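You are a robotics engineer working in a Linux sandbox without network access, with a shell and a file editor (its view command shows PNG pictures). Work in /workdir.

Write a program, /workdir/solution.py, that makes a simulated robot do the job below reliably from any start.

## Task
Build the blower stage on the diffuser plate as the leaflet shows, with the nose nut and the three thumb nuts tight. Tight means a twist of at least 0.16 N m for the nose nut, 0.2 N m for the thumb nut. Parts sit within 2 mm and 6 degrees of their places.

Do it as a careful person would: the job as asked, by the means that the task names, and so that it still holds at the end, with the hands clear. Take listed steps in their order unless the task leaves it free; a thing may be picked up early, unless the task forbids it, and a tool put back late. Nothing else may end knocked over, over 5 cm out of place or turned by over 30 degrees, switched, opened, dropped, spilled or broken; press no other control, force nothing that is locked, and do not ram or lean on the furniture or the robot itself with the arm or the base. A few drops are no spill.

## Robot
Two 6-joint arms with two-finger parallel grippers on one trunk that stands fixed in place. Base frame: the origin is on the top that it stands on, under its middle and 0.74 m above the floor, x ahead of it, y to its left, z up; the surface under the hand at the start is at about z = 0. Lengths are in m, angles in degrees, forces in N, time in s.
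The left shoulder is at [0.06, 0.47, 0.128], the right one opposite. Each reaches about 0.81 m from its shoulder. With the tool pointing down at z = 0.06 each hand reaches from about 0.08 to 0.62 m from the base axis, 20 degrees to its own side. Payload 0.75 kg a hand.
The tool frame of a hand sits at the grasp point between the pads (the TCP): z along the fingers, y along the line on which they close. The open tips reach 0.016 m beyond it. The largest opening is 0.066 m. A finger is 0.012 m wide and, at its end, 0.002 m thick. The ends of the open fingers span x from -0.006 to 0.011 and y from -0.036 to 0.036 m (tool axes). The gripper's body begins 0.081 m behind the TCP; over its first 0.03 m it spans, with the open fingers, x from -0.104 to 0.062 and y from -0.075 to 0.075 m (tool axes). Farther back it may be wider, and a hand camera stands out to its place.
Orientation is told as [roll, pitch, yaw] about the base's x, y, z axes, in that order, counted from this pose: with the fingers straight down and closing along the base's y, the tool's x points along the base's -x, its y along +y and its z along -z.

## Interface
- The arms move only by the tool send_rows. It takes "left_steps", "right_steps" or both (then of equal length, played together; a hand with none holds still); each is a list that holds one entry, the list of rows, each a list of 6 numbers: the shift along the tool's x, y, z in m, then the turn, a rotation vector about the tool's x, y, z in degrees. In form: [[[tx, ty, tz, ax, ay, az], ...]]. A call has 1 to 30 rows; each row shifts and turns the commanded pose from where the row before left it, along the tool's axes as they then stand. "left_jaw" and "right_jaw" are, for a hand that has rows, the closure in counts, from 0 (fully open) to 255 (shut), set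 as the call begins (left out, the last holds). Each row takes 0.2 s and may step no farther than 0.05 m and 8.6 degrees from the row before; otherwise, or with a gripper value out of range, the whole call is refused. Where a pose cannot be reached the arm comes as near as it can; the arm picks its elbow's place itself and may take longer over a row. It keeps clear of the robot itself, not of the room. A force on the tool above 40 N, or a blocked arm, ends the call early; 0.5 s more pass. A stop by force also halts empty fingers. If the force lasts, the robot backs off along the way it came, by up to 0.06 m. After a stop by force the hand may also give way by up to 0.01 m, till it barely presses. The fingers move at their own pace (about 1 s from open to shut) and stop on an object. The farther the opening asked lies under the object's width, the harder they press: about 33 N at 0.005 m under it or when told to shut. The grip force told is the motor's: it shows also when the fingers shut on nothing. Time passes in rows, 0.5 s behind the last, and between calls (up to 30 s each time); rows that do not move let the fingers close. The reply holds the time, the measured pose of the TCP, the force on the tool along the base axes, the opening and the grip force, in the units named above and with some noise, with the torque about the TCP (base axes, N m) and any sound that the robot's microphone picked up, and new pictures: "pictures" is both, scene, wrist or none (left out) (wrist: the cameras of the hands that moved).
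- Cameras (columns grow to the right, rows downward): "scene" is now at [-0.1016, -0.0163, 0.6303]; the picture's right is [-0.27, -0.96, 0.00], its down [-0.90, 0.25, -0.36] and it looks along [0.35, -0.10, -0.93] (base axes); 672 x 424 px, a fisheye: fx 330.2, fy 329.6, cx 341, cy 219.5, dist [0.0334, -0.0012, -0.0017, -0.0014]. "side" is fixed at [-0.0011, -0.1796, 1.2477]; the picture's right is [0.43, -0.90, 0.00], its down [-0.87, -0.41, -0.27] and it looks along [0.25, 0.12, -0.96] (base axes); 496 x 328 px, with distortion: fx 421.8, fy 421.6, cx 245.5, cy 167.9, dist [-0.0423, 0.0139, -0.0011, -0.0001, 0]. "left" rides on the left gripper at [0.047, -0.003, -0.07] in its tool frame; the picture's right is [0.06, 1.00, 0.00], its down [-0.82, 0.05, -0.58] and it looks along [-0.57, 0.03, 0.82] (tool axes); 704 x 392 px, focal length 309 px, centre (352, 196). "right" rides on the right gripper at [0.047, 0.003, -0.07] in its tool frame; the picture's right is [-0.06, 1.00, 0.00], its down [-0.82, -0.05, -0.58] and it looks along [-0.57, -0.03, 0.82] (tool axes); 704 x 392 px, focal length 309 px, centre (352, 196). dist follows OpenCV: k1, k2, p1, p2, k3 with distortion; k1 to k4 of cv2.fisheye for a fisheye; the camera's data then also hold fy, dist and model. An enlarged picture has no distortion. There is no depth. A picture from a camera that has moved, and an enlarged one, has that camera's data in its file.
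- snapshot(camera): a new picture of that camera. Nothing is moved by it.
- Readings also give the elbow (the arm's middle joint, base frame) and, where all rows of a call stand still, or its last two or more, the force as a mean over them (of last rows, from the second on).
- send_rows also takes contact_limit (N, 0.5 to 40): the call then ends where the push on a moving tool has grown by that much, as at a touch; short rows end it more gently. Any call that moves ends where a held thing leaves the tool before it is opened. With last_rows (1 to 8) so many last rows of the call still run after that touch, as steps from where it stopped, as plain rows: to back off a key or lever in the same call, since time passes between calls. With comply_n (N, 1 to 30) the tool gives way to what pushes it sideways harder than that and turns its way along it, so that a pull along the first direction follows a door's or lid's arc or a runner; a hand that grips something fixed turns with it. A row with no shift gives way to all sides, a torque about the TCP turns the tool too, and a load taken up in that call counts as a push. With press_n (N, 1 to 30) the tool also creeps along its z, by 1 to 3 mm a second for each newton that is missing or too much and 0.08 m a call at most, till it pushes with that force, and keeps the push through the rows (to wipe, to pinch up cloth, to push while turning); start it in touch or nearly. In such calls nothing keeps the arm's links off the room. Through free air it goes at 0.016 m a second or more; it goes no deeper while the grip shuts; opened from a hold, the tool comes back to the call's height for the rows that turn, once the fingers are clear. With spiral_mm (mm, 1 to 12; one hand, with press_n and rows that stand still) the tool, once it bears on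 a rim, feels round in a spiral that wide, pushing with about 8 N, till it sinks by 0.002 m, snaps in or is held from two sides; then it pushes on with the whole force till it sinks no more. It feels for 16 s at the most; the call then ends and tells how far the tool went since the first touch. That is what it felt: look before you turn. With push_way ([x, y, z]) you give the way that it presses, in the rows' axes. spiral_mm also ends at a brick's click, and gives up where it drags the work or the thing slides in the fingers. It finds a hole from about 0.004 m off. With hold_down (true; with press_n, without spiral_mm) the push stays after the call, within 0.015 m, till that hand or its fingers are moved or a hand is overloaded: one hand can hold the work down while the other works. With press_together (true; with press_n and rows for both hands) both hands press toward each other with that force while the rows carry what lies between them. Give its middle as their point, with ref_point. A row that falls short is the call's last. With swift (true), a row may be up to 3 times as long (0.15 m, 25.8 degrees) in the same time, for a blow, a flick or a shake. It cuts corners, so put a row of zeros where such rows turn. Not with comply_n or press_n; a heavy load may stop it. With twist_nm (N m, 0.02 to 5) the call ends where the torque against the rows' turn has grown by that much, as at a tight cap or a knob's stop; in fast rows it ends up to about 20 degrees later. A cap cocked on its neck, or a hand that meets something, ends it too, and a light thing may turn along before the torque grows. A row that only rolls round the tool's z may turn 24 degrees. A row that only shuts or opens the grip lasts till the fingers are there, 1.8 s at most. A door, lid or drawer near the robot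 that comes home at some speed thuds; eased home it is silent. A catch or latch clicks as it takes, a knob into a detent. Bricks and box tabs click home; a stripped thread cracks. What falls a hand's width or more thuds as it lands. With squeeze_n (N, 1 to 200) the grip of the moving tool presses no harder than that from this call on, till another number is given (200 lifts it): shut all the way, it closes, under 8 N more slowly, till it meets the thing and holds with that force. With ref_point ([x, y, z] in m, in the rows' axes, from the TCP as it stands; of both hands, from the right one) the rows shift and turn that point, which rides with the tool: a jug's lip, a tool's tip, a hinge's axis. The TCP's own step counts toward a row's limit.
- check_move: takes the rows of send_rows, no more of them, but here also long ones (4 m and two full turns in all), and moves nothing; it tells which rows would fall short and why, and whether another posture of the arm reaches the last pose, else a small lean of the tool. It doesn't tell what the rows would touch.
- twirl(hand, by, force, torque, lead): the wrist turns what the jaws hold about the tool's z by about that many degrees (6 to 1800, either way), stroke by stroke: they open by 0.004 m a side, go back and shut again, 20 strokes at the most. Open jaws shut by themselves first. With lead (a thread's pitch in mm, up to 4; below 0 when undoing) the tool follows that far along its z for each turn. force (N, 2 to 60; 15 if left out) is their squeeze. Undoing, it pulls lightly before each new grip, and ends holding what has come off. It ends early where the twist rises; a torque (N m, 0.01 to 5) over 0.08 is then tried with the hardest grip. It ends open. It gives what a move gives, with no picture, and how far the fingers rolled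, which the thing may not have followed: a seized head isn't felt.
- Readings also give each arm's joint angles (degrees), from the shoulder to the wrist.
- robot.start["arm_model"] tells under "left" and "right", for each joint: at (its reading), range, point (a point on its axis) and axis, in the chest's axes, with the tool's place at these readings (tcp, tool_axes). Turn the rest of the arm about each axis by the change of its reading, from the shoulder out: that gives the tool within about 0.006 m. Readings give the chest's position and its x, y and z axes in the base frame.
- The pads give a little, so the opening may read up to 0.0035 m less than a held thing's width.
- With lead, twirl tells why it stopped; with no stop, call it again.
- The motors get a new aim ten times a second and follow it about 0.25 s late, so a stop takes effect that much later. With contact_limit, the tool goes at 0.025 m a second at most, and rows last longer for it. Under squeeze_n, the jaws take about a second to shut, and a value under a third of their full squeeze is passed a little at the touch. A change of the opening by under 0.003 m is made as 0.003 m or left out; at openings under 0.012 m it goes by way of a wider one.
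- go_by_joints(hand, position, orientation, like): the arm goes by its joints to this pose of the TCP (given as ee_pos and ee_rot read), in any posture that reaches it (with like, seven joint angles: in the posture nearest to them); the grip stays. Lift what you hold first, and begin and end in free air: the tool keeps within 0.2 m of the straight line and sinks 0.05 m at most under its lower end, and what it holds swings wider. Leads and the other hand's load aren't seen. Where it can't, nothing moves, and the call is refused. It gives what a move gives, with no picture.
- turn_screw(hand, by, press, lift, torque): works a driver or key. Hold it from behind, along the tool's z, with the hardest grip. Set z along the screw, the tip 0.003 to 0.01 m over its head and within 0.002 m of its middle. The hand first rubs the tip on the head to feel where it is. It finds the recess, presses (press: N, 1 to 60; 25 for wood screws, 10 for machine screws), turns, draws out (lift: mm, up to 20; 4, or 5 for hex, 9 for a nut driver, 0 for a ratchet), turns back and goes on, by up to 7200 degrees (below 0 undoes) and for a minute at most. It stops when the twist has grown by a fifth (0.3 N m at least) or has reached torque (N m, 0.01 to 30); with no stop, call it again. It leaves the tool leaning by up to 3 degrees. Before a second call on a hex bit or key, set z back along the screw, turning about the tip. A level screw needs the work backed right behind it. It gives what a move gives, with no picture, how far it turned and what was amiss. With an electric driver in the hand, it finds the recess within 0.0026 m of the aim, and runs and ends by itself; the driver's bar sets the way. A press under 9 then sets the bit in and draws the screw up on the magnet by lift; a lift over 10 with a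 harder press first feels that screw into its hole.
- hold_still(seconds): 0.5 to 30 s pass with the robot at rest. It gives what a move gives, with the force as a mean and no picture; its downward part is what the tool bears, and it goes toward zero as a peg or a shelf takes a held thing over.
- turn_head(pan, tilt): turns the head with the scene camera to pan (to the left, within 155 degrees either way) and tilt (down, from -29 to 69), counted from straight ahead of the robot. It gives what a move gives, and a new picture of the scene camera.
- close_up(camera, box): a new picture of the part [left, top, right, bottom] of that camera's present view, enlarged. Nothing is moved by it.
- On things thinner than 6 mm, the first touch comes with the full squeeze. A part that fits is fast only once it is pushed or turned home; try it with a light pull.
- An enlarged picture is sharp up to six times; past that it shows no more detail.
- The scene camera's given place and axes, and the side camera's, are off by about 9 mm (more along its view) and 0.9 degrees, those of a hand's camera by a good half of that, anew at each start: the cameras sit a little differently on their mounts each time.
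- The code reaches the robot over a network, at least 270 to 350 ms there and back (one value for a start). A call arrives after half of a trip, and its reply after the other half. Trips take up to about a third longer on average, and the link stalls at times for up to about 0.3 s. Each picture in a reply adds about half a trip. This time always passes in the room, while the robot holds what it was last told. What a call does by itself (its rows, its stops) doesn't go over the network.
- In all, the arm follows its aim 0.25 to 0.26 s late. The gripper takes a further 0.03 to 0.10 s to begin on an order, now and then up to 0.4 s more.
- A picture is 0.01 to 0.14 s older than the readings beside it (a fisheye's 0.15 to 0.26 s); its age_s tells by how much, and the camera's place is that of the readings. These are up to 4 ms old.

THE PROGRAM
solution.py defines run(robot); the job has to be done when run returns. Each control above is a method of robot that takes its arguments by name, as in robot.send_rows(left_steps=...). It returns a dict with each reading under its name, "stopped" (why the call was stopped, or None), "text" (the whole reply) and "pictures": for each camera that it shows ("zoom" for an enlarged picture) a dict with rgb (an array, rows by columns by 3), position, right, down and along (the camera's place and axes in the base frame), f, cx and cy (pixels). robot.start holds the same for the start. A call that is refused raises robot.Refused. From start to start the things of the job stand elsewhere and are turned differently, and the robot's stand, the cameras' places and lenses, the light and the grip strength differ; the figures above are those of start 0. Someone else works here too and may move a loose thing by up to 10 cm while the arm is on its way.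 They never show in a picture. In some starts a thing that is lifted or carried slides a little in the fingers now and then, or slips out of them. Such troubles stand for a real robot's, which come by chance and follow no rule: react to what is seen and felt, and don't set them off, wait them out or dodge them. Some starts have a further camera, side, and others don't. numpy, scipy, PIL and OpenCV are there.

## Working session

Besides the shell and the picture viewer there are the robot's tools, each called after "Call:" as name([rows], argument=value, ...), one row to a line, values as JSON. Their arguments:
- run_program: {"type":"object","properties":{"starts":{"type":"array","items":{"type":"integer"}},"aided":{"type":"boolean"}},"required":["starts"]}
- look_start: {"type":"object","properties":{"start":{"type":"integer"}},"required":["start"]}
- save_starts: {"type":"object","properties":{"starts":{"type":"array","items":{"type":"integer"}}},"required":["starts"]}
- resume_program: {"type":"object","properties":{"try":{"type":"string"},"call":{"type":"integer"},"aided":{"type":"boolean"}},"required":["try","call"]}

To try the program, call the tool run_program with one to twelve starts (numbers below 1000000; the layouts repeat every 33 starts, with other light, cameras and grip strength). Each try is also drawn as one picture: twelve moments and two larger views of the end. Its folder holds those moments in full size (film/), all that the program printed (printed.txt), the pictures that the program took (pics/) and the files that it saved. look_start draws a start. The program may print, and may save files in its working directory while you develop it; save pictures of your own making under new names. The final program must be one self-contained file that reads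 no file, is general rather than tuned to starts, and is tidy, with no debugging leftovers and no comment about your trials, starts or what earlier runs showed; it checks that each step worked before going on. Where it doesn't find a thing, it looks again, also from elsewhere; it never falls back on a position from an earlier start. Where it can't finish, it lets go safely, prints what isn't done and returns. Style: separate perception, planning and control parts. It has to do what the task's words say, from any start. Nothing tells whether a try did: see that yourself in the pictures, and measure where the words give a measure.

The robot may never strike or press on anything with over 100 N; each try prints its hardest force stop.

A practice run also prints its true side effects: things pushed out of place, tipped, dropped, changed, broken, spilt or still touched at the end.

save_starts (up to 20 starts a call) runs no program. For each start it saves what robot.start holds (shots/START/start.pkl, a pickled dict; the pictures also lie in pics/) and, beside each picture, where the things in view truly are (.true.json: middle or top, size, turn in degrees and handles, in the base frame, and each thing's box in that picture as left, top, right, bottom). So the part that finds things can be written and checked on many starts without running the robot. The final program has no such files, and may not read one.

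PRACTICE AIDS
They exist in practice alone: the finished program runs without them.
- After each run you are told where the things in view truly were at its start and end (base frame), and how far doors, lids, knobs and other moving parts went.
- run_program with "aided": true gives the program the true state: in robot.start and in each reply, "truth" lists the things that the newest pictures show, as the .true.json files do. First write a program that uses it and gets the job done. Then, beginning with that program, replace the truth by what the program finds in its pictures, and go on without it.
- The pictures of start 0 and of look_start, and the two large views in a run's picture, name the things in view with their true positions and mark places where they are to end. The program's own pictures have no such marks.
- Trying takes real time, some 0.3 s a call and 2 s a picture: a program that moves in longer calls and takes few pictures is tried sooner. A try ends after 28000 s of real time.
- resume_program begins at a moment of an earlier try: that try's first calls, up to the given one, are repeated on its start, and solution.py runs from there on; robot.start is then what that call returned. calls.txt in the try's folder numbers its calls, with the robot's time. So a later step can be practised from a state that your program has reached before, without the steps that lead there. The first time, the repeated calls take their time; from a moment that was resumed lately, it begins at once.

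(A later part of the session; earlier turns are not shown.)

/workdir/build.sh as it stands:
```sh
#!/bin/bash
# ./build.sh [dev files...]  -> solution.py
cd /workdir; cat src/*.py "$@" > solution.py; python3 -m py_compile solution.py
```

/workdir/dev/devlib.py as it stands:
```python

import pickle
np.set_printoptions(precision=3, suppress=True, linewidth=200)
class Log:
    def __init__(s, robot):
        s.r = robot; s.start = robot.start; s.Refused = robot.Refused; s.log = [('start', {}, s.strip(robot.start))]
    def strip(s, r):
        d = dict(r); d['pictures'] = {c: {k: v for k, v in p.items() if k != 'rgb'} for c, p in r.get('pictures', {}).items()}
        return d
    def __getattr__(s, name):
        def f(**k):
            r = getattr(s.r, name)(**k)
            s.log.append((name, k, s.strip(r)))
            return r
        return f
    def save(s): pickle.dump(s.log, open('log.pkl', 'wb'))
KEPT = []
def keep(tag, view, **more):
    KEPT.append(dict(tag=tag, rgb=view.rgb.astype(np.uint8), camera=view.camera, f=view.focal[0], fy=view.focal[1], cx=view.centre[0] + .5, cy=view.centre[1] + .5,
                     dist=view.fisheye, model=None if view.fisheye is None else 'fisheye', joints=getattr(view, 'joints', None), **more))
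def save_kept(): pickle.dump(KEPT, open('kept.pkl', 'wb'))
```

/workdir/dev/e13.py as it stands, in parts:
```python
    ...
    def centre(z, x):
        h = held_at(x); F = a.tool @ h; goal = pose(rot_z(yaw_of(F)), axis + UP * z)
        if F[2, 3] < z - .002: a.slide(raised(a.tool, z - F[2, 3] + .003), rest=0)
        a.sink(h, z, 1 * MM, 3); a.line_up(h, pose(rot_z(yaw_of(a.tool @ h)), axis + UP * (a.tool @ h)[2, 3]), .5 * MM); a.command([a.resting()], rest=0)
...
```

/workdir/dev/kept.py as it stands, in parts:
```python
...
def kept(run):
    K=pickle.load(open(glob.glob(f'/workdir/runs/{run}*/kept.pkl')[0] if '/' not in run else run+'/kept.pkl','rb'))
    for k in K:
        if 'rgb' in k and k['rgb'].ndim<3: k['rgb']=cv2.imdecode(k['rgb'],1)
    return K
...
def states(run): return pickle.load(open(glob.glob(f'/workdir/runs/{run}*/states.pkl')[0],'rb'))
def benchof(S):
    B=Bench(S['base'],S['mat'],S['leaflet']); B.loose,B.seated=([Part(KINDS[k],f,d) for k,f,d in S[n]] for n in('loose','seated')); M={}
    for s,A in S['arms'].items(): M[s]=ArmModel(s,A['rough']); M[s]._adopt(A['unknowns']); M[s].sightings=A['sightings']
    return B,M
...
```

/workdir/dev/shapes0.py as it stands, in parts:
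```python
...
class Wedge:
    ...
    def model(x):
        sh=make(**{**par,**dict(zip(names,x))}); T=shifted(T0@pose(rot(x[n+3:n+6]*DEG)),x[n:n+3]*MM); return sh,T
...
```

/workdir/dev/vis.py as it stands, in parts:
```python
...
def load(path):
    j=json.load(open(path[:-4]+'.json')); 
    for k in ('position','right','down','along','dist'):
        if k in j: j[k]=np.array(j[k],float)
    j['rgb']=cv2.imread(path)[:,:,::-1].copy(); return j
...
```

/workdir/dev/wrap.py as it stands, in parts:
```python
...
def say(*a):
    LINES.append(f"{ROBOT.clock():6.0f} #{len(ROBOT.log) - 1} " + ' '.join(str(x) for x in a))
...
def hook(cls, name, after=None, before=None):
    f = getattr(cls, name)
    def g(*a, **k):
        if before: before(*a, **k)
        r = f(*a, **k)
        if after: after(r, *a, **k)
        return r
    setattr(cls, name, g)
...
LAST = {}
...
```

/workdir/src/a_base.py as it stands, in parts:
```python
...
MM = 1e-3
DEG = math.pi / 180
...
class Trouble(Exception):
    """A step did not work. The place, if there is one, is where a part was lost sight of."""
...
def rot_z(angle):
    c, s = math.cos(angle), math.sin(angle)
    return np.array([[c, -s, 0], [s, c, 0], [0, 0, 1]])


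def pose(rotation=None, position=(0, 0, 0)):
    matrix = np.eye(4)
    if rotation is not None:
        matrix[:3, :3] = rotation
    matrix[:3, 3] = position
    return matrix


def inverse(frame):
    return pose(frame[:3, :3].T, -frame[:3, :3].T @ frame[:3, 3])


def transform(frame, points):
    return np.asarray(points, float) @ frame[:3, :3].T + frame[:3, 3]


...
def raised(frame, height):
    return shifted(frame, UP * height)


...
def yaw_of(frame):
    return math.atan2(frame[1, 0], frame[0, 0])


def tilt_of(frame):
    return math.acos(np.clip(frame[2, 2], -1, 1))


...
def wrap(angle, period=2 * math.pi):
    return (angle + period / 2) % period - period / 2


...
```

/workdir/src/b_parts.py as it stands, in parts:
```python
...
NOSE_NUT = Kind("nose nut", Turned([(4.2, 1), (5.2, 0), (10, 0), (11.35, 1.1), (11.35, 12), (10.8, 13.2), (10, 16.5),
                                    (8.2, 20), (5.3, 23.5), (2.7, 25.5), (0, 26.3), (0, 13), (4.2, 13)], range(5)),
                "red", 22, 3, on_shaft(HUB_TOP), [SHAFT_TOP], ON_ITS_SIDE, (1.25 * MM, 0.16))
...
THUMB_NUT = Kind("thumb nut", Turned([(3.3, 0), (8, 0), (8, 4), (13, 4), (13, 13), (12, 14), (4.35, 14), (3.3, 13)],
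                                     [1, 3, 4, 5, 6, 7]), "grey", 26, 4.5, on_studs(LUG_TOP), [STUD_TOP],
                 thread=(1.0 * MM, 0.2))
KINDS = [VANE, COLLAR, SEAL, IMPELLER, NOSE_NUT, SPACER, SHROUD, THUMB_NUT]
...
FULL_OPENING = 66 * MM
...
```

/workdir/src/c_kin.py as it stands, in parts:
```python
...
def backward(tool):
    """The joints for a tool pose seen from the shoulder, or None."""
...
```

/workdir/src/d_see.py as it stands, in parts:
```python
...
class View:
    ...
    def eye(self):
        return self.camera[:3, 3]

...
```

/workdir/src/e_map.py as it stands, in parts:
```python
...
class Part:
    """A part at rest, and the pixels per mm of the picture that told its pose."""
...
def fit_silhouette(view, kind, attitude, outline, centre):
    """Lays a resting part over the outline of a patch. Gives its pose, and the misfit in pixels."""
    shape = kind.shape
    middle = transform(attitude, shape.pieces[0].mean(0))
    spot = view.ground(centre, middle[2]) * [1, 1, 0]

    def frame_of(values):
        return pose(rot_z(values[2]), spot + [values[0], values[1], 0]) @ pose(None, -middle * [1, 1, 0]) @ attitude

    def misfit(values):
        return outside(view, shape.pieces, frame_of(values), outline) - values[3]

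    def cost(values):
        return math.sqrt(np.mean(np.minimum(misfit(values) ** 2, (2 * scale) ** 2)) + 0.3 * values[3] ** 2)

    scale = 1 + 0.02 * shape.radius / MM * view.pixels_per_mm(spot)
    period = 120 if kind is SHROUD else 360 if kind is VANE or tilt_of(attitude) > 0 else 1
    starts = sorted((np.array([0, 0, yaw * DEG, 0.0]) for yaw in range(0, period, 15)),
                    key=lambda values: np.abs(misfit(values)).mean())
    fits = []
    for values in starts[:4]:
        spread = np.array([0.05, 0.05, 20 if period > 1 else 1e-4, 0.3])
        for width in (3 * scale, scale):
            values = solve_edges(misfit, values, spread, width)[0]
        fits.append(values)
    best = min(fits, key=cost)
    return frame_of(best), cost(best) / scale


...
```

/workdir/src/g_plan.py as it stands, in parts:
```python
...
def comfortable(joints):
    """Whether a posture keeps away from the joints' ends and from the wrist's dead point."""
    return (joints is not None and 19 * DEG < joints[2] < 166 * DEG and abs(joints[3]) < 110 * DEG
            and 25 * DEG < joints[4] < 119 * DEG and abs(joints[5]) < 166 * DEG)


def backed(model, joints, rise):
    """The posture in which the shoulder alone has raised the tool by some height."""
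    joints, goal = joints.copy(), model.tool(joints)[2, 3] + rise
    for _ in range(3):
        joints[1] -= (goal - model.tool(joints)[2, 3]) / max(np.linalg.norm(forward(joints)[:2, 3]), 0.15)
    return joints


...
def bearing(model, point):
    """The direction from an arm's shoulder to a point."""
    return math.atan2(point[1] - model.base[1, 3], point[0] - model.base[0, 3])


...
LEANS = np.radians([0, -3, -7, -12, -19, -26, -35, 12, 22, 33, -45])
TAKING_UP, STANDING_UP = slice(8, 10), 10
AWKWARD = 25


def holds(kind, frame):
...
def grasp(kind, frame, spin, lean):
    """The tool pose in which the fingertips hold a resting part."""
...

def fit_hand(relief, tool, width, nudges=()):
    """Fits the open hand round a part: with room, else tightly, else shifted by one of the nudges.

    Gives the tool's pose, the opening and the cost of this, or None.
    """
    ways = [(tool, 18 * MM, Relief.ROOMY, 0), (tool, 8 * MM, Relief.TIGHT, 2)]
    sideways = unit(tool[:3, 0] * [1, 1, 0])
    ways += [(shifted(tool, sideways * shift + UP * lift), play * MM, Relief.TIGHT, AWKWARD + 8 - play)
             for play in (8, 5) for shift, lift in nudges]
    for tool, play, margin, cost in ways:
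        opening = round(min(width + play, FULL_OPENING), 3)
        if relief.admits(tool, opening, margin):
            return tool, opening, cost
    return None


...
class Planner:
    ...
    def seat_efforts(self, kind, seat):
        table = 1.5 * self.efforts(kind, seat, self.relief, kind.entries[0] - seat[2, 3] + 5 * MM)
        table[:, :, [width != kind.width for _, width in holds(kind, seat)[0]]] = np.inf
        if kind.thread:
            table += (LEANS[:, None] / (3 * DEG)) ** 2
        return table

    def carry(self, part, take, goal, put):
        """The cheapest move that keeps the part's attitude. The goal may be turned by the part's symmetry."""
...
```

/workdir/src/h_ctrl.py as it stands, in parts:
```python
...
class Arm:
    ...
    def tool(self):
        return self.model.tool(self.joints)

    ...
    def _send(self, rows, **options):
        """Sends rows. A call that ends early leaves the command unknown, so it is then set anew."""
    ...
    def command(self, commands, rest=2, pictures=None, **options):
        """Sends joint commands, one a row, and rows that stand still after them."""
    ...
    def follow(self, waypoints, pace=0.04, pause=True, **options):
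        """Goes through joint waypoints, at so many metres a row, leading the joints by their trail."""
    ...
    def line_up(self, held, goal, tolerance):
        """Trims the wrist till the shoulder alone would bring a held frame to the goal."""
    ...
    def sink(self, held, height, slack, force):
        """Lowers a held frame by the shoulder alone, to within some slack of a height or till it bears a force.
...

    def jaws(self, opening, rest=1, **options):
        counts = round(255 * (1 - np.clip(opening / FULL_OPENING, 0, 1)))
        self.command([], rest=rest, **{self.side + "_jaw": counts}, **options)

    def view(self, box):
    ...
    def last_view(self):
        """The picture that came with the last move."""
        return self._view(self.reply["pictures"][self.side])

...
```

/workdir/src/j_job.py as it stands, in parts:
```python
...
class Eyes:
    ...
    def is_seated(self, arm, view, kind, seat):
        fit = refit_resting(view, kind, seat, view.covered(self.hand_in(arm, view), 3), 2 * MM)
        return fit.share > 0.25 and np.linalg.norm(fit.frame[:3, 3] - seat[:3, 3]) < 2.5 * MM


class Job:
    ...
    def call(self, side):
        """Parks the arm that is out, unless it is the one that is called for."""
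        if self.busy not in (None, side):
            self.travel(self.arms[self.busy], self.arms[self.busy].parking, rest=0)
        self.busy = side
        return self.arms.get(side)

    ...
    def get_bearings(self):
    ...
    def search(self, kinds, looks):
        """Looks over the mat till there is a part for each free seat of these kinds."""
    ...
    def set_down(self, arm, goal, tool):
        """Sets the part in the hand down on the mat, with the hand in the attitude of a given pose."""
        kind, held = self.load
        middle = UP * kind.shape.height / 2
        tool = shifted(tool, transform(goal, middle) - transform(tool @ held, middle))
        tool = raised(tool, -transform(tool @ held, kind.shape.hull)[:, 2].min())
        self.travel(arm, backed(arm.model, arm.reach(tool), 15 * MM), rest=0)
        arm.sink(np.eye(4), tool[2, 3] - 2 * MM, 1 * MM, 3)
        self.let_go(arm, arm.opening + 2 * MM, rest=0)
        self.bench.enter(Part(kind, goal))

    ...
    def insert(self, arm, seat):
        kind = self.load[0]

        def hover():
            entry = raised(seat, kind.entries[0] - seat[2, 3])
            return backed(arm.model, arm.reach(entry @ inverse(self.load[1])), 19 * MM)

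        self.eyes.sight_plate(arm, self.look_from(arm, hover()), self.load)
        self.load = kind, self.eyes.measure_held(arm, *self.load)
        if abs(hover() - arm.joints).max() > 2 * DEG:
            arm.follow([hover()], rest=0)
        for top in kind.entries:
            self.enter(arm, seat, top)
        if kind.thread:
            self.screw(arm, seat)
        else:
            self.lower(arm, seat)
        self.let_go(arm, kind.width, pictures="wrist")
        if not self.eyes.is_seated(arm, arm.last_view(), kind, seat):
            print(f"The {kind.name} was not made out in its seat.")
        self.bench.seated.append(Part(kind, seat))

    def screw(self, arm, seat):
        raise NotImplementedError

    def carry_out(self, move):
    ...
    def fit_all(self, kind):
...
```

```bash
cd /workdir && cat src/c_kin.py src/d_see.py
```

```text
# ======================================================================================
# Kinematics: the arms as they are read, and as the hand cameras show them to be.
# ======================================================================================

UPPER_ARM = np.array([0.05955, 0.0, 0.3])
FOREARM = 0.3
HAND = 0.1998
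ELBOW_CRANK = math.atan2(UPPER_ARM[0], UPPER_ARM[2])
JOINT_LOW = np.radians([-175, -100, 14, -170, -100, -172])
JOINT_HIGH = np.radians([175, 68, 170, 170, 122, 172])


def arm_frames(joints):
    """The elbow, the wrist and the tool pose, seen from the shoulder."""
    axes = rot_z(joints[0]) @ rot_y(joints[1])
    elbow = axes @ UPPER_ARM
    axes = axes @ rot_y(joints[2])
    wrist = elbow + axes[:, 2] * FOREARM
    axes = axes @ rot_z(joints[3]) @ rot_y(joints[4]) @ rot_z(joints[5])
    return elbow, wrist, pose(axes, wrist + axes[:, 2] * HAND)


def forward(joints):
    return arm_frames(joints)[2]


def shoulder_and_elbow(reach, height):
    """The two joint angles that bring the wrist to this reach and height, or None."""
    upper = np.linalg.norm(UPPER_ARM)
    cosine = (reach ** 2 + height ** 2 - upper ** 2 - FOREARM ** 2) / (2 * upper * FOREARM)
    if abs(cosine) > 1:
        return None
    bend = math.acos(cosine)
    inner = math.atan2(FOREARM * math.sin(bend), upper + FOREARM * math.cos(bend))
    return math.atan2(reach, height) - inner - ELBOW_CRANK, bend + ELBOW_CRANK


def backward(tool):
    """The joints for a tool pose seen from the shoulder, or None."""
    wrist = tool[:3, 3] - tool[:3, 2] * HAND
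    pair = shoulder_and_elbow(math.hypot(wrist[0], wrist[1]), wrist[2])
    if pair is None:
        return None
    waist = math.atan2(wrist[1], wrist[0])
    rest = (rot_z(waist) @ rot_y(sum(pair))).T @ tool[:3, :3]
    return np.array([waist, *pair, math.atan2(rest[1, 2], rest[0, 2]),
                     math.acos(np.clip(rest[2, 2], -1, 1)), math.atan2(rest[2, 1], -rest[2, 0])])


def blend(first, second, share):
    """Joints between two postures, such that the wrist keeps its level and the tool its lean."""
    joints = first + (second - first) * share
    wrist_a, wrist_b = arm_frames(first)[1], arm_frames(second)[1]
    ends = np.array([[math.hypot(w[0], w[1]), w[2]] for w in (wrist_a, wrist_b)])
    pair = shoulder_and_elbow(*(ends[0] + (ends[1] - ends[0]) * share))
    if pair is not None:
        joints[4] += joints[1] + joints[2] - sum(pair)
        joints[1:3] = pair
    return joints


def camera_mount(side):
    """Where a hand's camera is meant to sit in the tool frame."""
    sign = 1 if side == "right" else -1
    along = unit(np.array([-0.574, -0.035 * sign, 0.818]))
    right = unit(np.array([-0.060 * sign, 0.998, 0.001 * sign]))
    down = unit(np.cross(along, right))
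    return pose(np.c_[np.cross(down, along), down, along], [0.0473, 0.0028 * sign, -0.0702])


class ArmModel:
    """Maps an arm's joint readings to true poses in the plate's frame.

    The unknowns are the joints' offsets, their sag, the shoulder's pose and the camera's seat.
    They are fitted to the camera poses that pictures of the plate give.
    """

    SPREAD = np.r_[np.radians([1.5, 1.5, 1.5, 4, 4, 4]), np.radians([0.3, 0.3, 0.3]),
                   [0.015] * 3, np.radians([0.7, 0.7, 1.5]), [0.004] * 3, np.radians([0.5] * 3)]
    FLOOR = np.r_[[0.15 * MM] * 3, [0.04 * DEG] * 3]

    def __init__(self, side, shoulder):
        self.rough_base, self.rough_mount = shoulder, camera_mount(side)
        self.sightings = []
        self._adopt(np.zeros(len(self.SPREAD)))

    def _adopt(self, unknowns):
        self.unknowns = unknowns
        values = unknowns * self.SPREAD
        self.offsets, self.sag = values[:6], values[6:9]
        self.base = nudged(self.rough_base, values[9:15])
        self.mount = nudged(self.rough_mount, values[15:21])

    def _error(self, joints):
        upper, fore = math.sin(joints[1] + ELBOW_CRANK), math.sin(joints[1] + joints[2])
        hand = math.sin(joints[1] + joints[2] + joints[4])
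        return self.offsets + np.array([0, self.sag[0] * (upper + 0.6 * fore), self.sag[1] * fore,
                                        0, self.sag[2] * hand, 0])

    def tool(self, joints):
        return self.base @ forward(joints + self._error(joints))

    def camera(self, joints):
        return self.tool(joints) @ self.mount

    def links(self, joints):
        """The true places of the shoulder, the elbow and the wrist."""
        elbow, wrist, _ = arm_frames(joints + self._error(joints))
        return transform(self.base, [np.zeros(3), elbow, wrist])

    def joints(self, tool):
        """The readings at which the tool truly has this pose, or None if it is out of reach."""
        true = backward(inverse(self.base) @ tool)
        if true is None:
            return None
        joints = true - self._error(true - self._error(true))
        return joints if np.all((joints > JOINT_LOW) & (joints < JOINT_HIGH)) else None

    def learn(self, joints, camera, covariance):
        """Takes in one camera pose, seen at these joint readings, and fits the unknowns anew."""
        weight = np.linalg.cholesky(np.linalg.inv(covariance + np.diag(self.FLOOR ** 2))).T
        self.sightings.append((joints, camera, weight))

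        def misfit(unknowns):
            self._adopt(unknowns)
            return np.concatenate([unknowns] + [w @ step_between(seen, self.camera(q))
                                                for q, seen, w in self.sightings])

        self._adopt(least_squares(misfit, self.unknowns, loss="soft_l1", f_scale=3, max_nfev=8).x)


# ======================================================================================
# Perception: pictures, and models laid over their edges.
# ======================================================================================

class View:
    """A picture together with the pose of its camera."""

    def __init__(self, picture, camera):
        self.rgb = np.ascontiguousarray(picture["rgb"], np.float32)
        self.camera = camera
        self.focal = np.array([picture["f"], picture.get("fy", picture["f"])])
        self.centre = np.array([picture["cx"], picture["cy"]]) - 0.5
        self.fisheye = picture["dist"] if picture.get("model") == "fisheye" else None
        self.size = np.array(self.rgb.shape[1::-1])
        self._tensors = {}

    def tones(self):
        return 16 * np.sqrt(self.rgb)

    @property
    def eye(self):
        return self.camera[:3, 3]

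    def project(self, points):
        local = (np.asarray(points, float) - self.eye) @ self.camera[:3, :3]
        if self.fisheye is None:
            flat = local[..., :2] / np.maximum(local[..., 2:], 1e-3)
        else:
            angle = np.arctan2(np.linalg.norm(local[..., :2], axis=-1), local[..., 2])
            bent = angle * (1 + sum(k * angle ** (2 * i + 2) for i, k in enumerate(self.fisheye)))
            flat = unit(local[..., :2]) * bent[..., None]
        return flat * self.focal + self.centre

    def ground(self, pixels, height):
        """Where the rays of these pixels meet a level plane. Not for a fisheye."""
        flat = (np.asarray(pixels, float) - self.centre) / self.focal
        rays = np.concatenate([flat, np.ones_like(flat[..., :1])], -1) @ self.camera[:3, :3].T
        return self.eye + rays * (height - self.eye[2]) / np.minimum(rays[..., 2:], -1e-3)

    def shows(self, pixels, margin=2):
        return np.all((pixels >= margin) & (pixels <= self.size - 1 - margin), axis=-1)

    def sample(self, image, pixels):
        pixels = pixels.astype(np.float32)
        return cv2.remap(image, pixels[..., 0], pixels[..., 1], cv2.INTER_LINEAR)

    def pixels_per_mm(self, point):
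        local = (point - self.eye) @ self.camera[:3, :3]
        return self.focal[0] * MM / max(local[2], 0.02)

    def contrast(self, blur):
        """The products xx, xy and yy of the picture's slopes, summed over its colours."""
        blur = round(blur * 2) / 2
        if blur not in self._tensors:
            smooth = cv2.GaussianBlur(self.tones, (0, 0), blur)
            x, y = cv2.Sobel(smooth, -1, 1, 0) * blur / 8, cv2.Sobel(smooth, -1, 0, 1) * blur / 8
            self._tensors[blur] = np.dstack([(x * x).sum(2), (x * y).sum(2), (y * y).sum(2)])
        return self._tensors[blur]

    def covered(self, bodies, margin=0.0, slack=0.0):
        """A mask of the pixels that these convex clouds hide, with a margin in pixels and a slack in m."""
        mask = np.zeros(self.rgb.shape[:2], np.uint8)
        for body in bodies:
            depths = (body - self.eye) @ self.camera[:3, 2] - 0.012
            ahead, behind = depths > 0, depths <= 0
            if not ahead.any():
                continue
            shares = depths[ahead, None] / (depths[ahead, None] - depths[behind])
            cut = body[ahead, None] + (body[behind] - body[ahead, None]) * shares[..., None]
            hull = cv2.convexHull(np.round(self.project(np.vstack([body[ahead], *cut]))).astype(np.int32))
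            rim = margin + slack * self.focal[0] / max(depths.mean(), 0.1)
            cv2.fillConvexPoly(mask, hull, 1)
            cv2.polylines(mask, [hull], True, 1, max(1, round(2 * rim)))
        return mask


def told_camera(picture):
    """A camera's pose in the base frame, as the robot tells it."""
    u, _, v = np.linalg.svd(np.c_[picture["right"], picture["down"], picture["along"]])
    return pose(u @ v, picture["position"])


def plate_outline():
    """The edges of the plate's bright top, which lies to the right of the way that each runs."""
    rim, ways = ring(PLATE_RADIUS, PLATE_TOP, 150)
    return joined([border(transform(pocket, POCKET_CORNERS), 2.5 * MM) for pocket in POCKETS]
                  + [ring(BORE_RADIUS, PLATE_TOP, 80), (rim, -ways)])


def profiles(view, image, points, ways, reach, hidden):
    """Cuts through the image across model edges, from their left to their right as seen from above.

    Gives the pixels of the points, the cuts' directions, the steps along them, the image's slope
    at each step, and which cuts are in free view.
    """
    pixels = view.project(points)
    along = unit(view.project(points + ways * 0.1 * MM) - pixels)
    across = np.c_[-along[:, 1], along[:, 0]]
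    steps = np.arange(-reach - 3, reach + 3.1, 0.5)
    cuts = pixels[:, None] + across[:, None] * steps[None, :, None]
    values = sum(view.sample(image, cuts + along[:, None] * side) for side in (-1, 0, 1)) / 3
    free = view.shows(cuts[:, 0]) & view.shows(cuts[:, -1])
    if hidden is not None:
        free &= view.sample(hidden, pixels[None])[0] == 0
    return pixels, across, steps, 2 * gaussian_filter1d(values, 1.6, axis=1, order=1), free


def peaks_of(strength, steps, reach):
    middle = strength[:, 1:-1]
    peaks = (middle >= strength[:, :-2]) & (middle > strength[:, 2:]) & (abs(steps[1:-1]) <= reach)
    return np.pad(peaks, ((0, 0), (1, 1)))


def peak_place(strength, steps, index):
    index = np.clip(index, 1, len(steps) - 2)
    before, top, after = (strength[np.arange(len(index)), index + k] for k in (-1, 0, 1))
    return steps[index] + 0.25 * np.clip((before - after) / np.minimum(before - 2 * top + after, -1e-6), -1, 1)


def solve_edges(misfit, unknowns, spread, scale):
    """Robust Gauss-Newton steps under a prior about zero. Gives the unknowns and their covariance."""
    prior = np.diag(1 / spread ** 2)
    for _ in range(3):
        errors = misfit(unknowns)
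        slopes = np.stack([(misfit(unknowns + step) - errors) / 1e-5 for step in np.eye(len(spread)) * 1e-5], 1)
        weights = 1 / (1 + (errors / scale) ** 2) ** 2 / (2.5 * scale) ** 2
        covariance = np.linalg.inv(slopes.T @ (slopes * weights[:, None]) + prior)
        unknowns = unknowns - covariance @ (slopes.T @ (weights * errors) + prior @ unknowns)
    return unknowns, covariance


def fit_camera(view, doubt, blockers=()):
    """Corrects a view's camera pose by the plate's edges, which may lie up to doubt pixels off.

    Gives the covariance of the pose, or None if the plate is not made out.
    """
    points, ways = plate_outline()
    grey = view.rgb.mean(2)
    hidden = view.covered(blockers, 3)
    start, unknowns = view.camera, np.zeros(7)
    spread = np.r_[[20 * MM] * 3, [3 * DEG] * 3, 0.5]
    for reach in [r for r in (16, 11, 7, 4.5) if r <= doubt] + [3, 2, 2]:
        pixels, across, steps, slope, free = profiles(view, grey, points, ways, reach, hidden)
        peaks = peaks_of(slope, steps, reach) & (slope > np.maximum(4, 0.4 * slope.max(1))[:, None])
        found = free & peaks.any(1)
        if found.sum() < 60:
            view.camera = start
            return None
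        last = len(steps) - 1 - np.argmax(peaks[:, ::-1], 1)
        edges = pixels + across * peak_place(slope, steps, last)[:, None]

        def misfit(values):
            view.camera = nudged(start, values[:6])
            return ((view.project(points[found]) - edges[found]) * across[found]).sum(1) - values[6]

        unknowns, covariance = solve_edges(misfit, unknowns, spread, max(0.35, reach / 4))
        errors = misfit(unknowns)
    if (abs(errors) < 0.6).sum() < max(60, 0.45 * free.sum()):
        view.camera = start
        return None
    return covariance[:6, :6]


def search_plate(view, middle, half_width, turn):
    """Looks for the pattern of pockets near a point, and turned up to an angle. Gives the plate's pose."""
    count = round(half_width / MM) + 100
    offsets = np.arange(-count, count + 1) * MM
    grid = np.stack(np.broadcast_arrays(middle[0] + offsets[None], middle[1] + offsets[:, None], PLATE_TOP), -1)
    pixels = view.project(grid)
    valid = view.shows(pixels).astype(np.float32)
    bright = np.clip((view.sample(view.rgb.mean(2), pixels) - 110) / 50, -1, 1) * valid
    bright -= valid * cv2.blur(bright, (25, 25)) / np.maximum(cv2.blur(valid, (25, 25)), 0.1)
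    best = None
    for yaw in np.arange(-turn, turn + 1e-6, 2 * DEG):
        pattern = np.ones((201, 201), np.float32)
        for pocket in POCKETS:
            outline = transform(pose(rot_z(yaw)) @ pocket, POCKET_CORNERS)[:, :2] / MM + 100
            cv2.fillPoly(pattern, [np.round(outline * 16).astype(np.int32)], -1, shift=4)
        cv2.circle(pattern, (100, 100), round(BORE_RADIUS / MM), -1, -1)
        scores = cv2.matchTemplate(bright, pattern - cv2.blur(pattern, (25, 25)), cv2.TM_CCORR)
        _, score, _, (column, row) = cv2.minMaxLoc(scores)
        if best is None or score > best[0]:
            best = score, pose(rot_z(yaw), grid[row + 100, column + 100] * [1, 1, 0])
    return best[1]


def free_edges(view, shape, frame, hidden):
    """The edges of a shape that the view should show: their points and ways, in the shape's frame."""
    points, ways = shape.edges(transform(inverse(frame), view.eye))
    pixels = view.project(transform(frame, points))
    free = view.shows(pixels, 5)
    if hidden is not None:
        free &= view.sample(hidden, pixels[None])[0] == 0
    return points[free], ways[free]


def slide_over(view, shape, frame, axes, span, hidden):
    """Slides a shape along two axes to where its edges lie best on the picture's. Gives a score and the pose."""
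    points, ways = free_edges(view, shape, frame, hidden)
    if len(points) < 25:
        return 0.0, frame
    points, ways = transform(frame, points), ways @ frame[:3, :3].T
    pixels = view.project(points)
    along = unit(view.project(points + ways * 0.1 * MM) - pixels)
    scale = view.pixels_per_mm(frame[:3, 3])
    step = max(0.35 * MM, 1.2 * MM / scale, span / 14)
    shifts = np.stack(np.meshgrid(*[np.arange(-round(span / step), round(span / step) + 1) * step] * 2), -1)
    shifts = shifts.reshape(-1, 2)
    slopes = np.stack([(view.project(points + axis * MM) - pixels) / MM for axis in axes])
    tensor = view.sample(view.contrast(max(1.0, 0.45 * step / MM * scale)), pixels + np.tensordot(shifts, slopes, 1))
    x, y = along.T
    across = np.sqrt(np.maximum(tensor[..., 0] * y * y - 2 * tensor[..., 1] * x * y + tensor[..., 2] * x * x, 0))
    aside = np.sqrt(np.maximum(tensor[..., 0] + tensor[..., 2] - across ** 2, 0))
    clean = np.maximum(across - 1.5 * aside, 0)
    scores = (clean / (clean + 5)).mean(1)
    return scores.max(), shifted(frame, shifts[scores.argmax()] @ np.array(axes))


class Fit:
    """A shape laid over a picture: its pose, the share of its edges that were found, and how sure the pose is."""

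    def __init__(self, frame, share=0.0, sigma=None):
        self.frame, self.share = frame, share
        self.sigma = np.full(6, np.inf) if sigma is None else sigma


def fit_shape(view, shape, frame, pivot, spread, hidden, expected=None):
    """Draws a shape onto the picture's edges.

    It may shift along and turn about the pivot's axes; spread tells how far from the expected pose.
    """
    expected = frame if expected is None else expected
    arm = inverse(pivot) @ expected
    unknowns = step_between(pivot, frame @ inverse(arm))
    scale = view.pixels_per_mm(frame[:3, 3])
    tight = max(1.5, 0.22 * scale)
    for reach in (max(3.0, 0.9 * scale), max(2.5, 0.5 * scale), max(2.0, 0.35 * scale), tight):
        points, ways = free_edges(view, shape, frame, hidden)
        if len(points) < 25:
            return Fit(frame)
        pixels, across, steps, slope, free = profiles(view, view.tones, transform(frame, points),
                                                      ways @ frame[:3, :3].T, reach, None)
        strength = np.linalg.norm(slope, axis=2)
        peaks = peaks_of(strength, steps, reach) & (strength > 3)
        found = free & peaks.any(1)
        if found.sum() < 15:
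            return Fit(frame)
        best = np.argmax(peaks * np.sqrt(strength) * np.exp(-0.5 * (steps / (0.6 * reach)) ** 2), 1)
        edges = pixels + across * peak_place(strength, steps, best)[:, None]

        def misfit(values):
            seen = view.project(transform(nudged(pivot, values) @ arm, points[found]))
            return ((seen - edges[found]) * across[found]).sum(1)

        unknowns, covariance = solve_edges(misfit, unknowns, np.asarray(spread), reach / 3)
        frame = nudged(pivot, unknowns) @ arm
    share = (abs(misfit(unknowns)) < 0.5 * tight).sum() / len(points)
    return Fit(frame, share, np.sqrt(np.diag(covariance)))


def refit_resting(view, kind, frame, hidden, span=4 * MM, turn=0.0):
    """Fits a part that rests near a known pose, turned about the vertical by an angle at most."""
    middle = transform(frame, UP * kind.shape.height / 2)
    tries = []
    for angle in np.linspace(-turn, turn, 1 + 2 * math.ceil(turn / (60 * MM / kind.shape.radius * DEG))):
        turned = pose(rot_z(angle), middle) @ pose(None, -middle) @ frame
        tries.append(slide_over(view, kind.shape, turned, np.eye(3)[:2], span, hidden))
    spread = [5 * MM, 5 * MM, 0.7 * MM, 0.3 * DEG, 0.3 * DEG, 10 * DEG]
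    fits = [fit_shape(view, kind.shape, start, pose(None, start[:3, 3]), spread, hidden)
            for _, start in sorted(tries, key=lambda entry: -entry[0])[:2]]
    return max(fits, key=lambda fit: fit.share)


def fit_held(view, kind, tool, opening, expected):
    """Fits the part between the fingers. It may have slid along them, or swung about their closing line."""
    hidden = view.covered(fingers(tool, opening), 0.6 * view.pixels_per_mm(tool[:3, 3]))
    pivot = nudged(tool, np.r_[TIPS, 0, 0, 0])
    arm = inverse(pivot) @ expected
    spread = [4 * MM, 0.7 * MM, 4 * MM, 1.5 * DEG, 8 * DEG, 2 * DEG]
    tries = [slide_over(view, kind.shape, pivot @ pose(rot_y(swing * DEG)) @ arm, tool[:3, [0, 2]].T, 5 * MM, hidden)
             for swing in (0, -3, 3, -7, 7, -12, 12, -18, 18)]
    starts = [expected] + [start for _, start in sorted(tries, key=lambda entry: -entry[0])[:3]]
    return max((fit_shape(view, kind.shape, start, pivot, spread, hidden, expected) for start in starts),
               key=lambda fit: fit.share)
```

```bash
cd /workdir && cat dev/kept.py dev/ideval.py
```

```text
import sys,glob,pickle
for f in sorted(glob.glob('/workdir/src/*.py')): exec(compile(open(f).read(),f,'exec'))
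sys.path.insert(0,'/workdir'); from mont import montage
np.set_printoptions(precision=3, suppress=True, linewidth=200)
def kept(run):
    K=pickle.load(open(glob.glob(f'/workdir/runs/{run}*/kept.pkl')[0] if '/' not in run else run+'/kept.pkl','rb'))
    for k in K:
        if 'rgb' in k and k['rgb'].ndim<3: k['rgb']=cv2.imdecode(k['rgb'],1)
    return K
def viewof(k):
    v=View(k,k['camera'].copy()); v.joints=k.get('joints'); return v
def bgr(k): return np.ascontiguousarray((k['rgb'] if isinstance(k,dict) else k.rgb.astype(np.uint8))[:,:,::-1])
def dots(im,uv,col=(0,0,255),r=1.0):
    for u in np.asarray(uv).reshape(-1,2):
        if abs(u).max()<5000: cv2.circle(im,(int(u[0]*16),int(u[1]*16)),int(16*r),col,-1,cv2.LINE_AA,4)
    return im
def sheet(ims,cols,scale=1.0,out='/workdir/v/a.png'):
    h=max(i.shape[0] for i in ims); w=max(i.shape[1] for i in ims); rows=-(-len(ims)//cols)
    S=np.zeros((rows*h,cols*w,3),np.uint8)
    for n,i in enumerate(ims): S[n//cols*h:n//cols*h+i.shape[0],n%cols*w:n%cols*w+i.shape[1]]=i
    cv2.imwrite(out,cv2.resize(S,None,fx=scale,fy=scale,interpolation=cv2.INTER_AREA if scale<1 else cv2.INTER_CUBIC))
def label(im,t): cv2.putText(im,str(t),(3,14),0,.5,(0,255,255),1,cv2.LINE_AA); return im
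def overlay(v,kind,T,im=None,hidden=None,col=(0,0,255)):
    im=bgr(v) if im is None else im
    P,W=free_edges(v,kind.shape,T,hidden); return dots(im,v.project(transform(T,P)),col,.8)
KN={k.name:k for k in KINDS}
def runlog(run): return pickle.load(open(glob.glob(f'/workdir/runs/{run}*/log.pkl')[0],'rb'))
def told(r,h): return pose(Rotation.from_euler('xyz',r[h+'_ee_rot'],degrees=True).as_matrix()@FINGERS_DOWN,np.array(r[h+'_ee_pos'])-[0.06,.47 if h=='left' else -.47,.128])
def replay(run,h):
    aim=None; out=[]
    for i,(n,k,r) in enumerate(runlog(run)):
        if n=='go_by_joints' and k['hand']==h: aim=told({h+'_ee_pos':k['position'],h+'_ee_rot':k['orientation']},h)
        if n=='send_rows' and h+'_steps' in k:
            for row in k[h+'_steps'][0]: aim=nudged(aim,np.r_[row[:3],np.radians(row[3:])])
            out.append((i,r['clock'],len(k[h+'_steps'][0]),backward(aim),backward(told(r,h)),r))
    return out
def survey(run):
    """views with final calibration"""
    K=kept(run); M={}
    for k in K:
        if k['tag']=='model':
            m=ArmModel(k['side'],k['rough']); m._adopt(k['unknowns']); M[k['side']]=m; B=Bench(k['base'],find_mat(viewof(K[0])),k['leaflet'])
    B.base=pose(rot_z(math.atan2(*(M['left'].base-M['right'].base)[:2,3]*[-1,1])),(M['left'].base+M['right'].base)[:3,3]*[.5,.5,0])@pose(None,[-.06,0,0])
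    V=[]
    for k in K:
        if k['tag'] in('plate','survey'):
            v=viewof(k); v.camera=M[k['side']].camera(k['joints']); v.tool=M[k['side']].tool(k['joints']); v.k=k; v.model=M[k['side']]; V.append(v)
    return B,M,V
def states(run): return pickle.load(open(glob.glob(f'/workdir/runs/{run}*/states.pkl')[0],'rb'))
def benchof(S):
    B=Bench(S['base'],S['mat'],S['leaflet']); B.loose,B.seated=([Part(KINDS[k],f,d) for k,f,d in S[n]] for n in('loose','seated')); M={}
    for s,A in S['arms'].items(): M[s]=ArmModel(s,A['rough']); M[s]._adopt(A['unknowns']); M[s].sightings=A['sightings']
    return B,M
def show(K,idx,cols=3,scale=.75):
    ims=[]
    for i in idx:
        v=viewof(K[i]); im=bgr(v)
        for tag,k,f,sh in K[i].get('fits',[])[-1:]: overlay(v,KINDS[k],f,im)
        ims.append(label(im,f"{i} {[(t,KINDS[k].name[-6:],round(sh,2)) for t,k,f,sh in K[i].get('fits',[])]}"))
    sheet(ims,cols,scale)
exec(open('/workdir/dev/kept.py').read())
import time,collections
ims=[]; st=collections.defaultdict(list); t0=time.time(); n=0
for run in sys.argv[1:]:
    K=kept(run); S=states(run); B,M=benchof(S[1][1]); ref=list(B.loose)
    for tag,s in S[2:]:
        for k,f,d in s['loose']:
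            if KINDS[k] is VANE and is_upright(f): ref=[p if not(p.kind is VANE and not p.upright and np.linalg.norm((p.frame-f)[:2,3])<.03) else Part(VANE,f) for p in ref]
    for i,k in enumerate(K):
        if k['state']!=1: continue
        v=viewof(k); hid=B.hidden(v,fingers(k['tool'],k['opening']))
        for pt in find_patches(v,hid)[0]:
            if not pt.candidates() or pt.detail<Bench.SHARP and max(pt.box[2:]-pt.box[:2])<150: continue
            p=identify(v,pt,hid); n+=1; t=min(ref,key=lambda t:np.linalg.norm((t.middle-pt.spot)[:2])); real=np.linalg.norm((t.middle-pt.spot)[:2])<t.kind.shape.radius+.006 and t.kind.colour==pt.colour
            ok=p and real and p.kind is t.kind and p.upright==t.upright and np.linalg.norm((t.middle-p.middle)[:2])<.006 and (p.kind not in(VANE,NOSE_NUT) or abs(wrap(yaw_of(p.frame@inverse(t.frame))))<.25)
            st[(t.kind.name if real else 'none','ok' if ok else 'miss' if p is None else 'WRONG')].append(round(p.detail,2) if p else round(pt.whole,1))
            if real and not ok or p and not ok:
                im=bgr(v); im[hid>0]//=2; dots(im,pt.outline,(255,0,0),1.5)
                if p: overlay(v,p.kind,p.frame,im)
                r=int(max(pt.box[2:]-pt.box[:2])*.5+40); ims.append(label(cv2.resize(cv2.getRectSubPix(im,(2*r,2*r),tuple(pt.centre)),(260,260)),f"{run[-2:]} {i} {p and (p.kind.name[-5:],round(float(p.detail),2))}"))
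for k in sorted(st): print(k,len(st[k]),np.array(sorted(st[k]))[[0,len(st[k])//2,-1]])
print((time.time()-t0)/n)
if ims: sheet(ims[:30],6)
```

```bash
cd /workdir && cp -r src bak/src_028 && python3 - <<'EOF'
import re
def sub(f,a,b,n=1):
    s=open(f).read(); assert s.count(a)>=1,(f,a); open(f,'w').write(s.replace(a,b) if n==0 else s.replace(a,b,n))
# silhouette starts: the best of each quarter turn
sub('src/e_map.py','''    fits = []
    for values in starts[:4]:
''','''    chosen, fits = [], []
    for values in starts:
        if len(chosen) < 6 and all(abs(wrap(values[2] - other[2], period * DEG)) > period * DEG / 9 for other in chosen):
            chosen.append(values)
    for values in chosen:
''')
sub('src/h_ctrl.py','''    def jaws(self, opening, rest=1, **options):
        counts = round(255 * (1 - np.clip(opening / FULL_OPENING, 0, 1)))
        self.command([], rest=rest, **{self.side + "_jaw": counts}, **options)
''','''    def _closure(self, opening):
        return {self.side + "_jaw": round(255 * (1 - np.clip(opening / FULL_OPENING, 0, 1)))}

    def jaws(self, opening, **options):
        self.command([], rest=1, **self._closure(opening), **options)

    def roll(self, opening, angle, pace=22 * DEG, **options):
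        """Sets the fingers, and then turns the last joint alone to an angle."""
        turn = angle - backward(self.aim)[5]
        count = max(1, math.ceil(abs(turn) / pace))
        row = round(turn / count / DEG, 2)
        self.aim = self.aim @ pose(rot_z(row * count * DEG))
        self._send([[0.0] * 6] + [[0.0] * 5 + [row]] * count, **self._closure(opening), **options)

    @property
    def twist(self):
        """The torque with which the hand is turning something clockwise."""
        return self.reply[self.side + "_ft_torque"][2]
''')
sub('src/g_plan.py','''        if kind.thread:
            table += (LEANS[:, None] / (3 * DEG)) ** 2
        return table
''','''        if kind.thread:
            table[:, 0] = (table + (LEANS[:, None] / (3 * DEG)) ** 2).min((1, 2))[:, None]
            table[:, 1:] = np.inf
        return table
''')
sub('src/g_plan.py','''def fit_hand(relief''','''def over_thread(model, kind):
    pass


def fit_hand(relief''')
sub('src/g_plan.py','''def over_thread(model, kind):
    pass
''','''def wound_back(model, kind, seat):
    """A nut's seat, turned so that a whole stroke lies ahead of the hand, and leant as far as its reach needs."""
    top = raised(seat, kind.entries[0] - seat[2, 3] + 3 * MM)
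    for lean in np.arange(0, -9, -0.5) * DEG:
        joints = model.joints(grasp(kind, top, bearing(model, seat[:3, 3]) - yaw_of(seat), lean))
        if comfortable(joints) and joints[2] > 24 * DEG:
            return model.tool(np.r_[joints[:5], -STROKE])[:3, :3]
    raise Trouble(f"the {kind.name}'s seat is out of reach")
''')
sub('src/g_plan.py','AWKWARD = 25\n','AWKWARD = 25\nSTROKE = 155 * DEG\n')
sub('src/g_plan.py','''"""A nut's seat, turned so that a whole stroke lies ahead of the hand, and leant as far as its reach needs."""''','''"""The hand's attitude over a nut's seat: with a whole stroke ahead of it, and leant as its reach needs."""''')
sub('src/j_job.py','''        kind = self.load[0]

        def hover():''','''        kind, held = self.load
        if kind.thread:
            seat = pose(wound_back(arm.model, kind, seat) @ rot_z(yaw_of(held)) @ np.diag([1, -1, -1]), seat[:3, 3])

        def hover():''')
sub('src/j_job.py','''    def screw(self, arm, seat):
        raise NotImplementedError
''','''    def centre(self, arm, kind, place):
        """Brings the open fingers round a nut, with the axis that the hand rolls about on the nut's."""
        held = inverse(grasp(kind, np.eye(4), 0, 0))
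        if (arm.tool @ held)[2, 3] < place[2] - 2.5 * MM:
            arm.follow([backed(arm.model, arm.joints, place[2] - (arm.tool @ held)[2, 3] + 3 * MM)], rest=0)
        arm.sink(held, place[2], 1.2 * MM, 3)
        frame = arm.tool @ held
        arm.line_up(held, pose(frame[:3, :3], [*place[:2], frame[2, 3]]), 0.5 * MM)

    def screw(self, arm, seat):
        """Runs the nut in the hand down its thread, stroke by stroke, and tightens it."""
        kind, held = self.load
        (pitch, tight), place = kind.thread, (arm.tool @ held)[:3, 3]
        place[:2] = seat[:2, 3]
        for _ in range(math.ceil((place[2] - seat[2, 3]) / pitch * math.pi / STROKE) + 6):
            start = arm.joints[5]
            arm.roll(0, STROKE)
            self.load = None
            place[2] = max(seat[2, 3], place[2] - pitch * (arm.joints[5] - start) / (2 * math.pi))
            if arm.twist > tight + 0.06:
                return
            arm.roll(kind.width + 9 * MM, -STROKE)
            self.centre(arm, kind, place)
        raise Trouble(f"the {kind.name} did not get tight")
''')
sub('src/j_job.py','''        self.bench.seated.append(Part(kind, seat))''','''        self.bench.seated.append(Part(kind, level))''')
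sub('src/j_job.py','''        kind, held = self.load
        if kind.thread:
            seat = pose(''','''        (kind, held), level = self.load, seat
        if kind.thread:
            seat = pose(''')
sub('src/j_job.py','is_seated(arm, arm.last_view(), kind, seat)','is_seated(arm, arm.last_view(), kind, level)')
EOF
cat >> dev/wrap.py <<'EOF'
def _roll(r, arm, opening, angle, *a, **k):
    rp = arm.reply; s = arm.side; F = transform(arm.tool, [0, 0, 0.02])
    say('  roll', round(opening / MM), 'q6', round(arm.joints[5] / DEG, 1), 'lag', round((arm.joints - backward(arm.aim))[5] / DEG, 2), 'T', rp[s + '_ft_torque'], 'F', rp[s + '_wrist_force'], 'op', rp[s + '_opening'], rp[s + '_grasp_force'], 'axis', ((F - [*LAST['goal'][:2, 3], 0]) / MM).round(1), 'tilt', round(180 - tilt_of(arm.tool) / DEG, 1), [l for l in rp['text'].split('\n') if 'sound' in l or 'hear' in l])
hook(Arm, 'roll', _roll)
EOF
cat > dev/m_b.py <<'EOF'
def main(j):
    j.get_bearings(); j.search(KINDS, 40)
    for kind in KINDS[1:]: j.fit_all(kind)
    j.call(None)
EOF
python3 - <<'EOF'
exec(open('/workdir/dev/kept.py').read())
S=states('027_start13'); B,M=benchof(S[-1][1])
for side,m in M.items():
  for kind in (NOSE_NUT,THUMB_NUT):
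    for seat in kind.seats:
        held=inverse(grasp(kind,np.eye(4),0.7,0))
        try:
            R=wound_back(m,kind,seat); s=pose(R@rot_z(yaw_of(held))@np.diag([1,-1,-1]),seat[:3,3])
            print(side,kind.name,np.degrees(m.joints(s@inverse(held))).round(1),round(tilt_of(s)/DEG,1))
        except Trouble as e: print(side,e)
EOF
python3 dev/ideval.py 027_start13 027_start0 2>&1 | tail -22
```

```text
left nose nut [ -61.3   38.3   54.4   -0.9   88.3 -155. ] 0.0
left thumb nut [ -53.2   51.    34.6   -0.9   91.9 -155. ] 3.5
left thumb nut [ -61.6   19.2   89.9   -0.9   71.9 -154.9] 0.0
left thumb nut [ -69.1   50.3   36.    -0.9   89.7 -155. ] 5.0
right nose nut [  63.4   38.4   54.8   -2.8   86.1 -155. ] 0.0
right thumb nut [  55.2   51.1   35.    -2.8   90.3 -155. ] 3.0
right thumb nut [  71.1   51.4   34.5   -2.7   88.9 -155. ] 4.5
right thumb nut [  63.9   19.5   89.9   -2.8   70.  -154.9] 0.0
('diffuser vane', 'ok') 29 [0.55 0.87 0.99]
('impeller', 'ok') 4 [0.39 0.55 0.82]
('inlet shroud', 'miss') 1 [0.7 0.7 0.7]
('inlet shroud', 'ok') 5 [0.81 0.92 0.93]
('labyrinth seal', 'ok') 2 [0.59 0.78 0.78]
('none', 'miss') 14 [0.7 1.  1. ]
('nose nut', 'ok') 3 [0.56 0.59 0.71]
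('shaft collar', 'ok') 2 [0.68 0.75 0.75]
('spacer sleeve', 'ok') 7 [0.61 0.77 0.83]
('thumb nut', 'miss') 3 [1. 1. 1.]
('thumb nut', 'ok') 17 [0.4  0.52 0.66]
0.12253963810273971
```

```bash
cd /workdir && ./build.sh dev/devlib.py dev/wrap.py dev/m_b.py && python3 -c "import ast;ast.parse(open('solution.py').read())"
```

```text
(no output)
```

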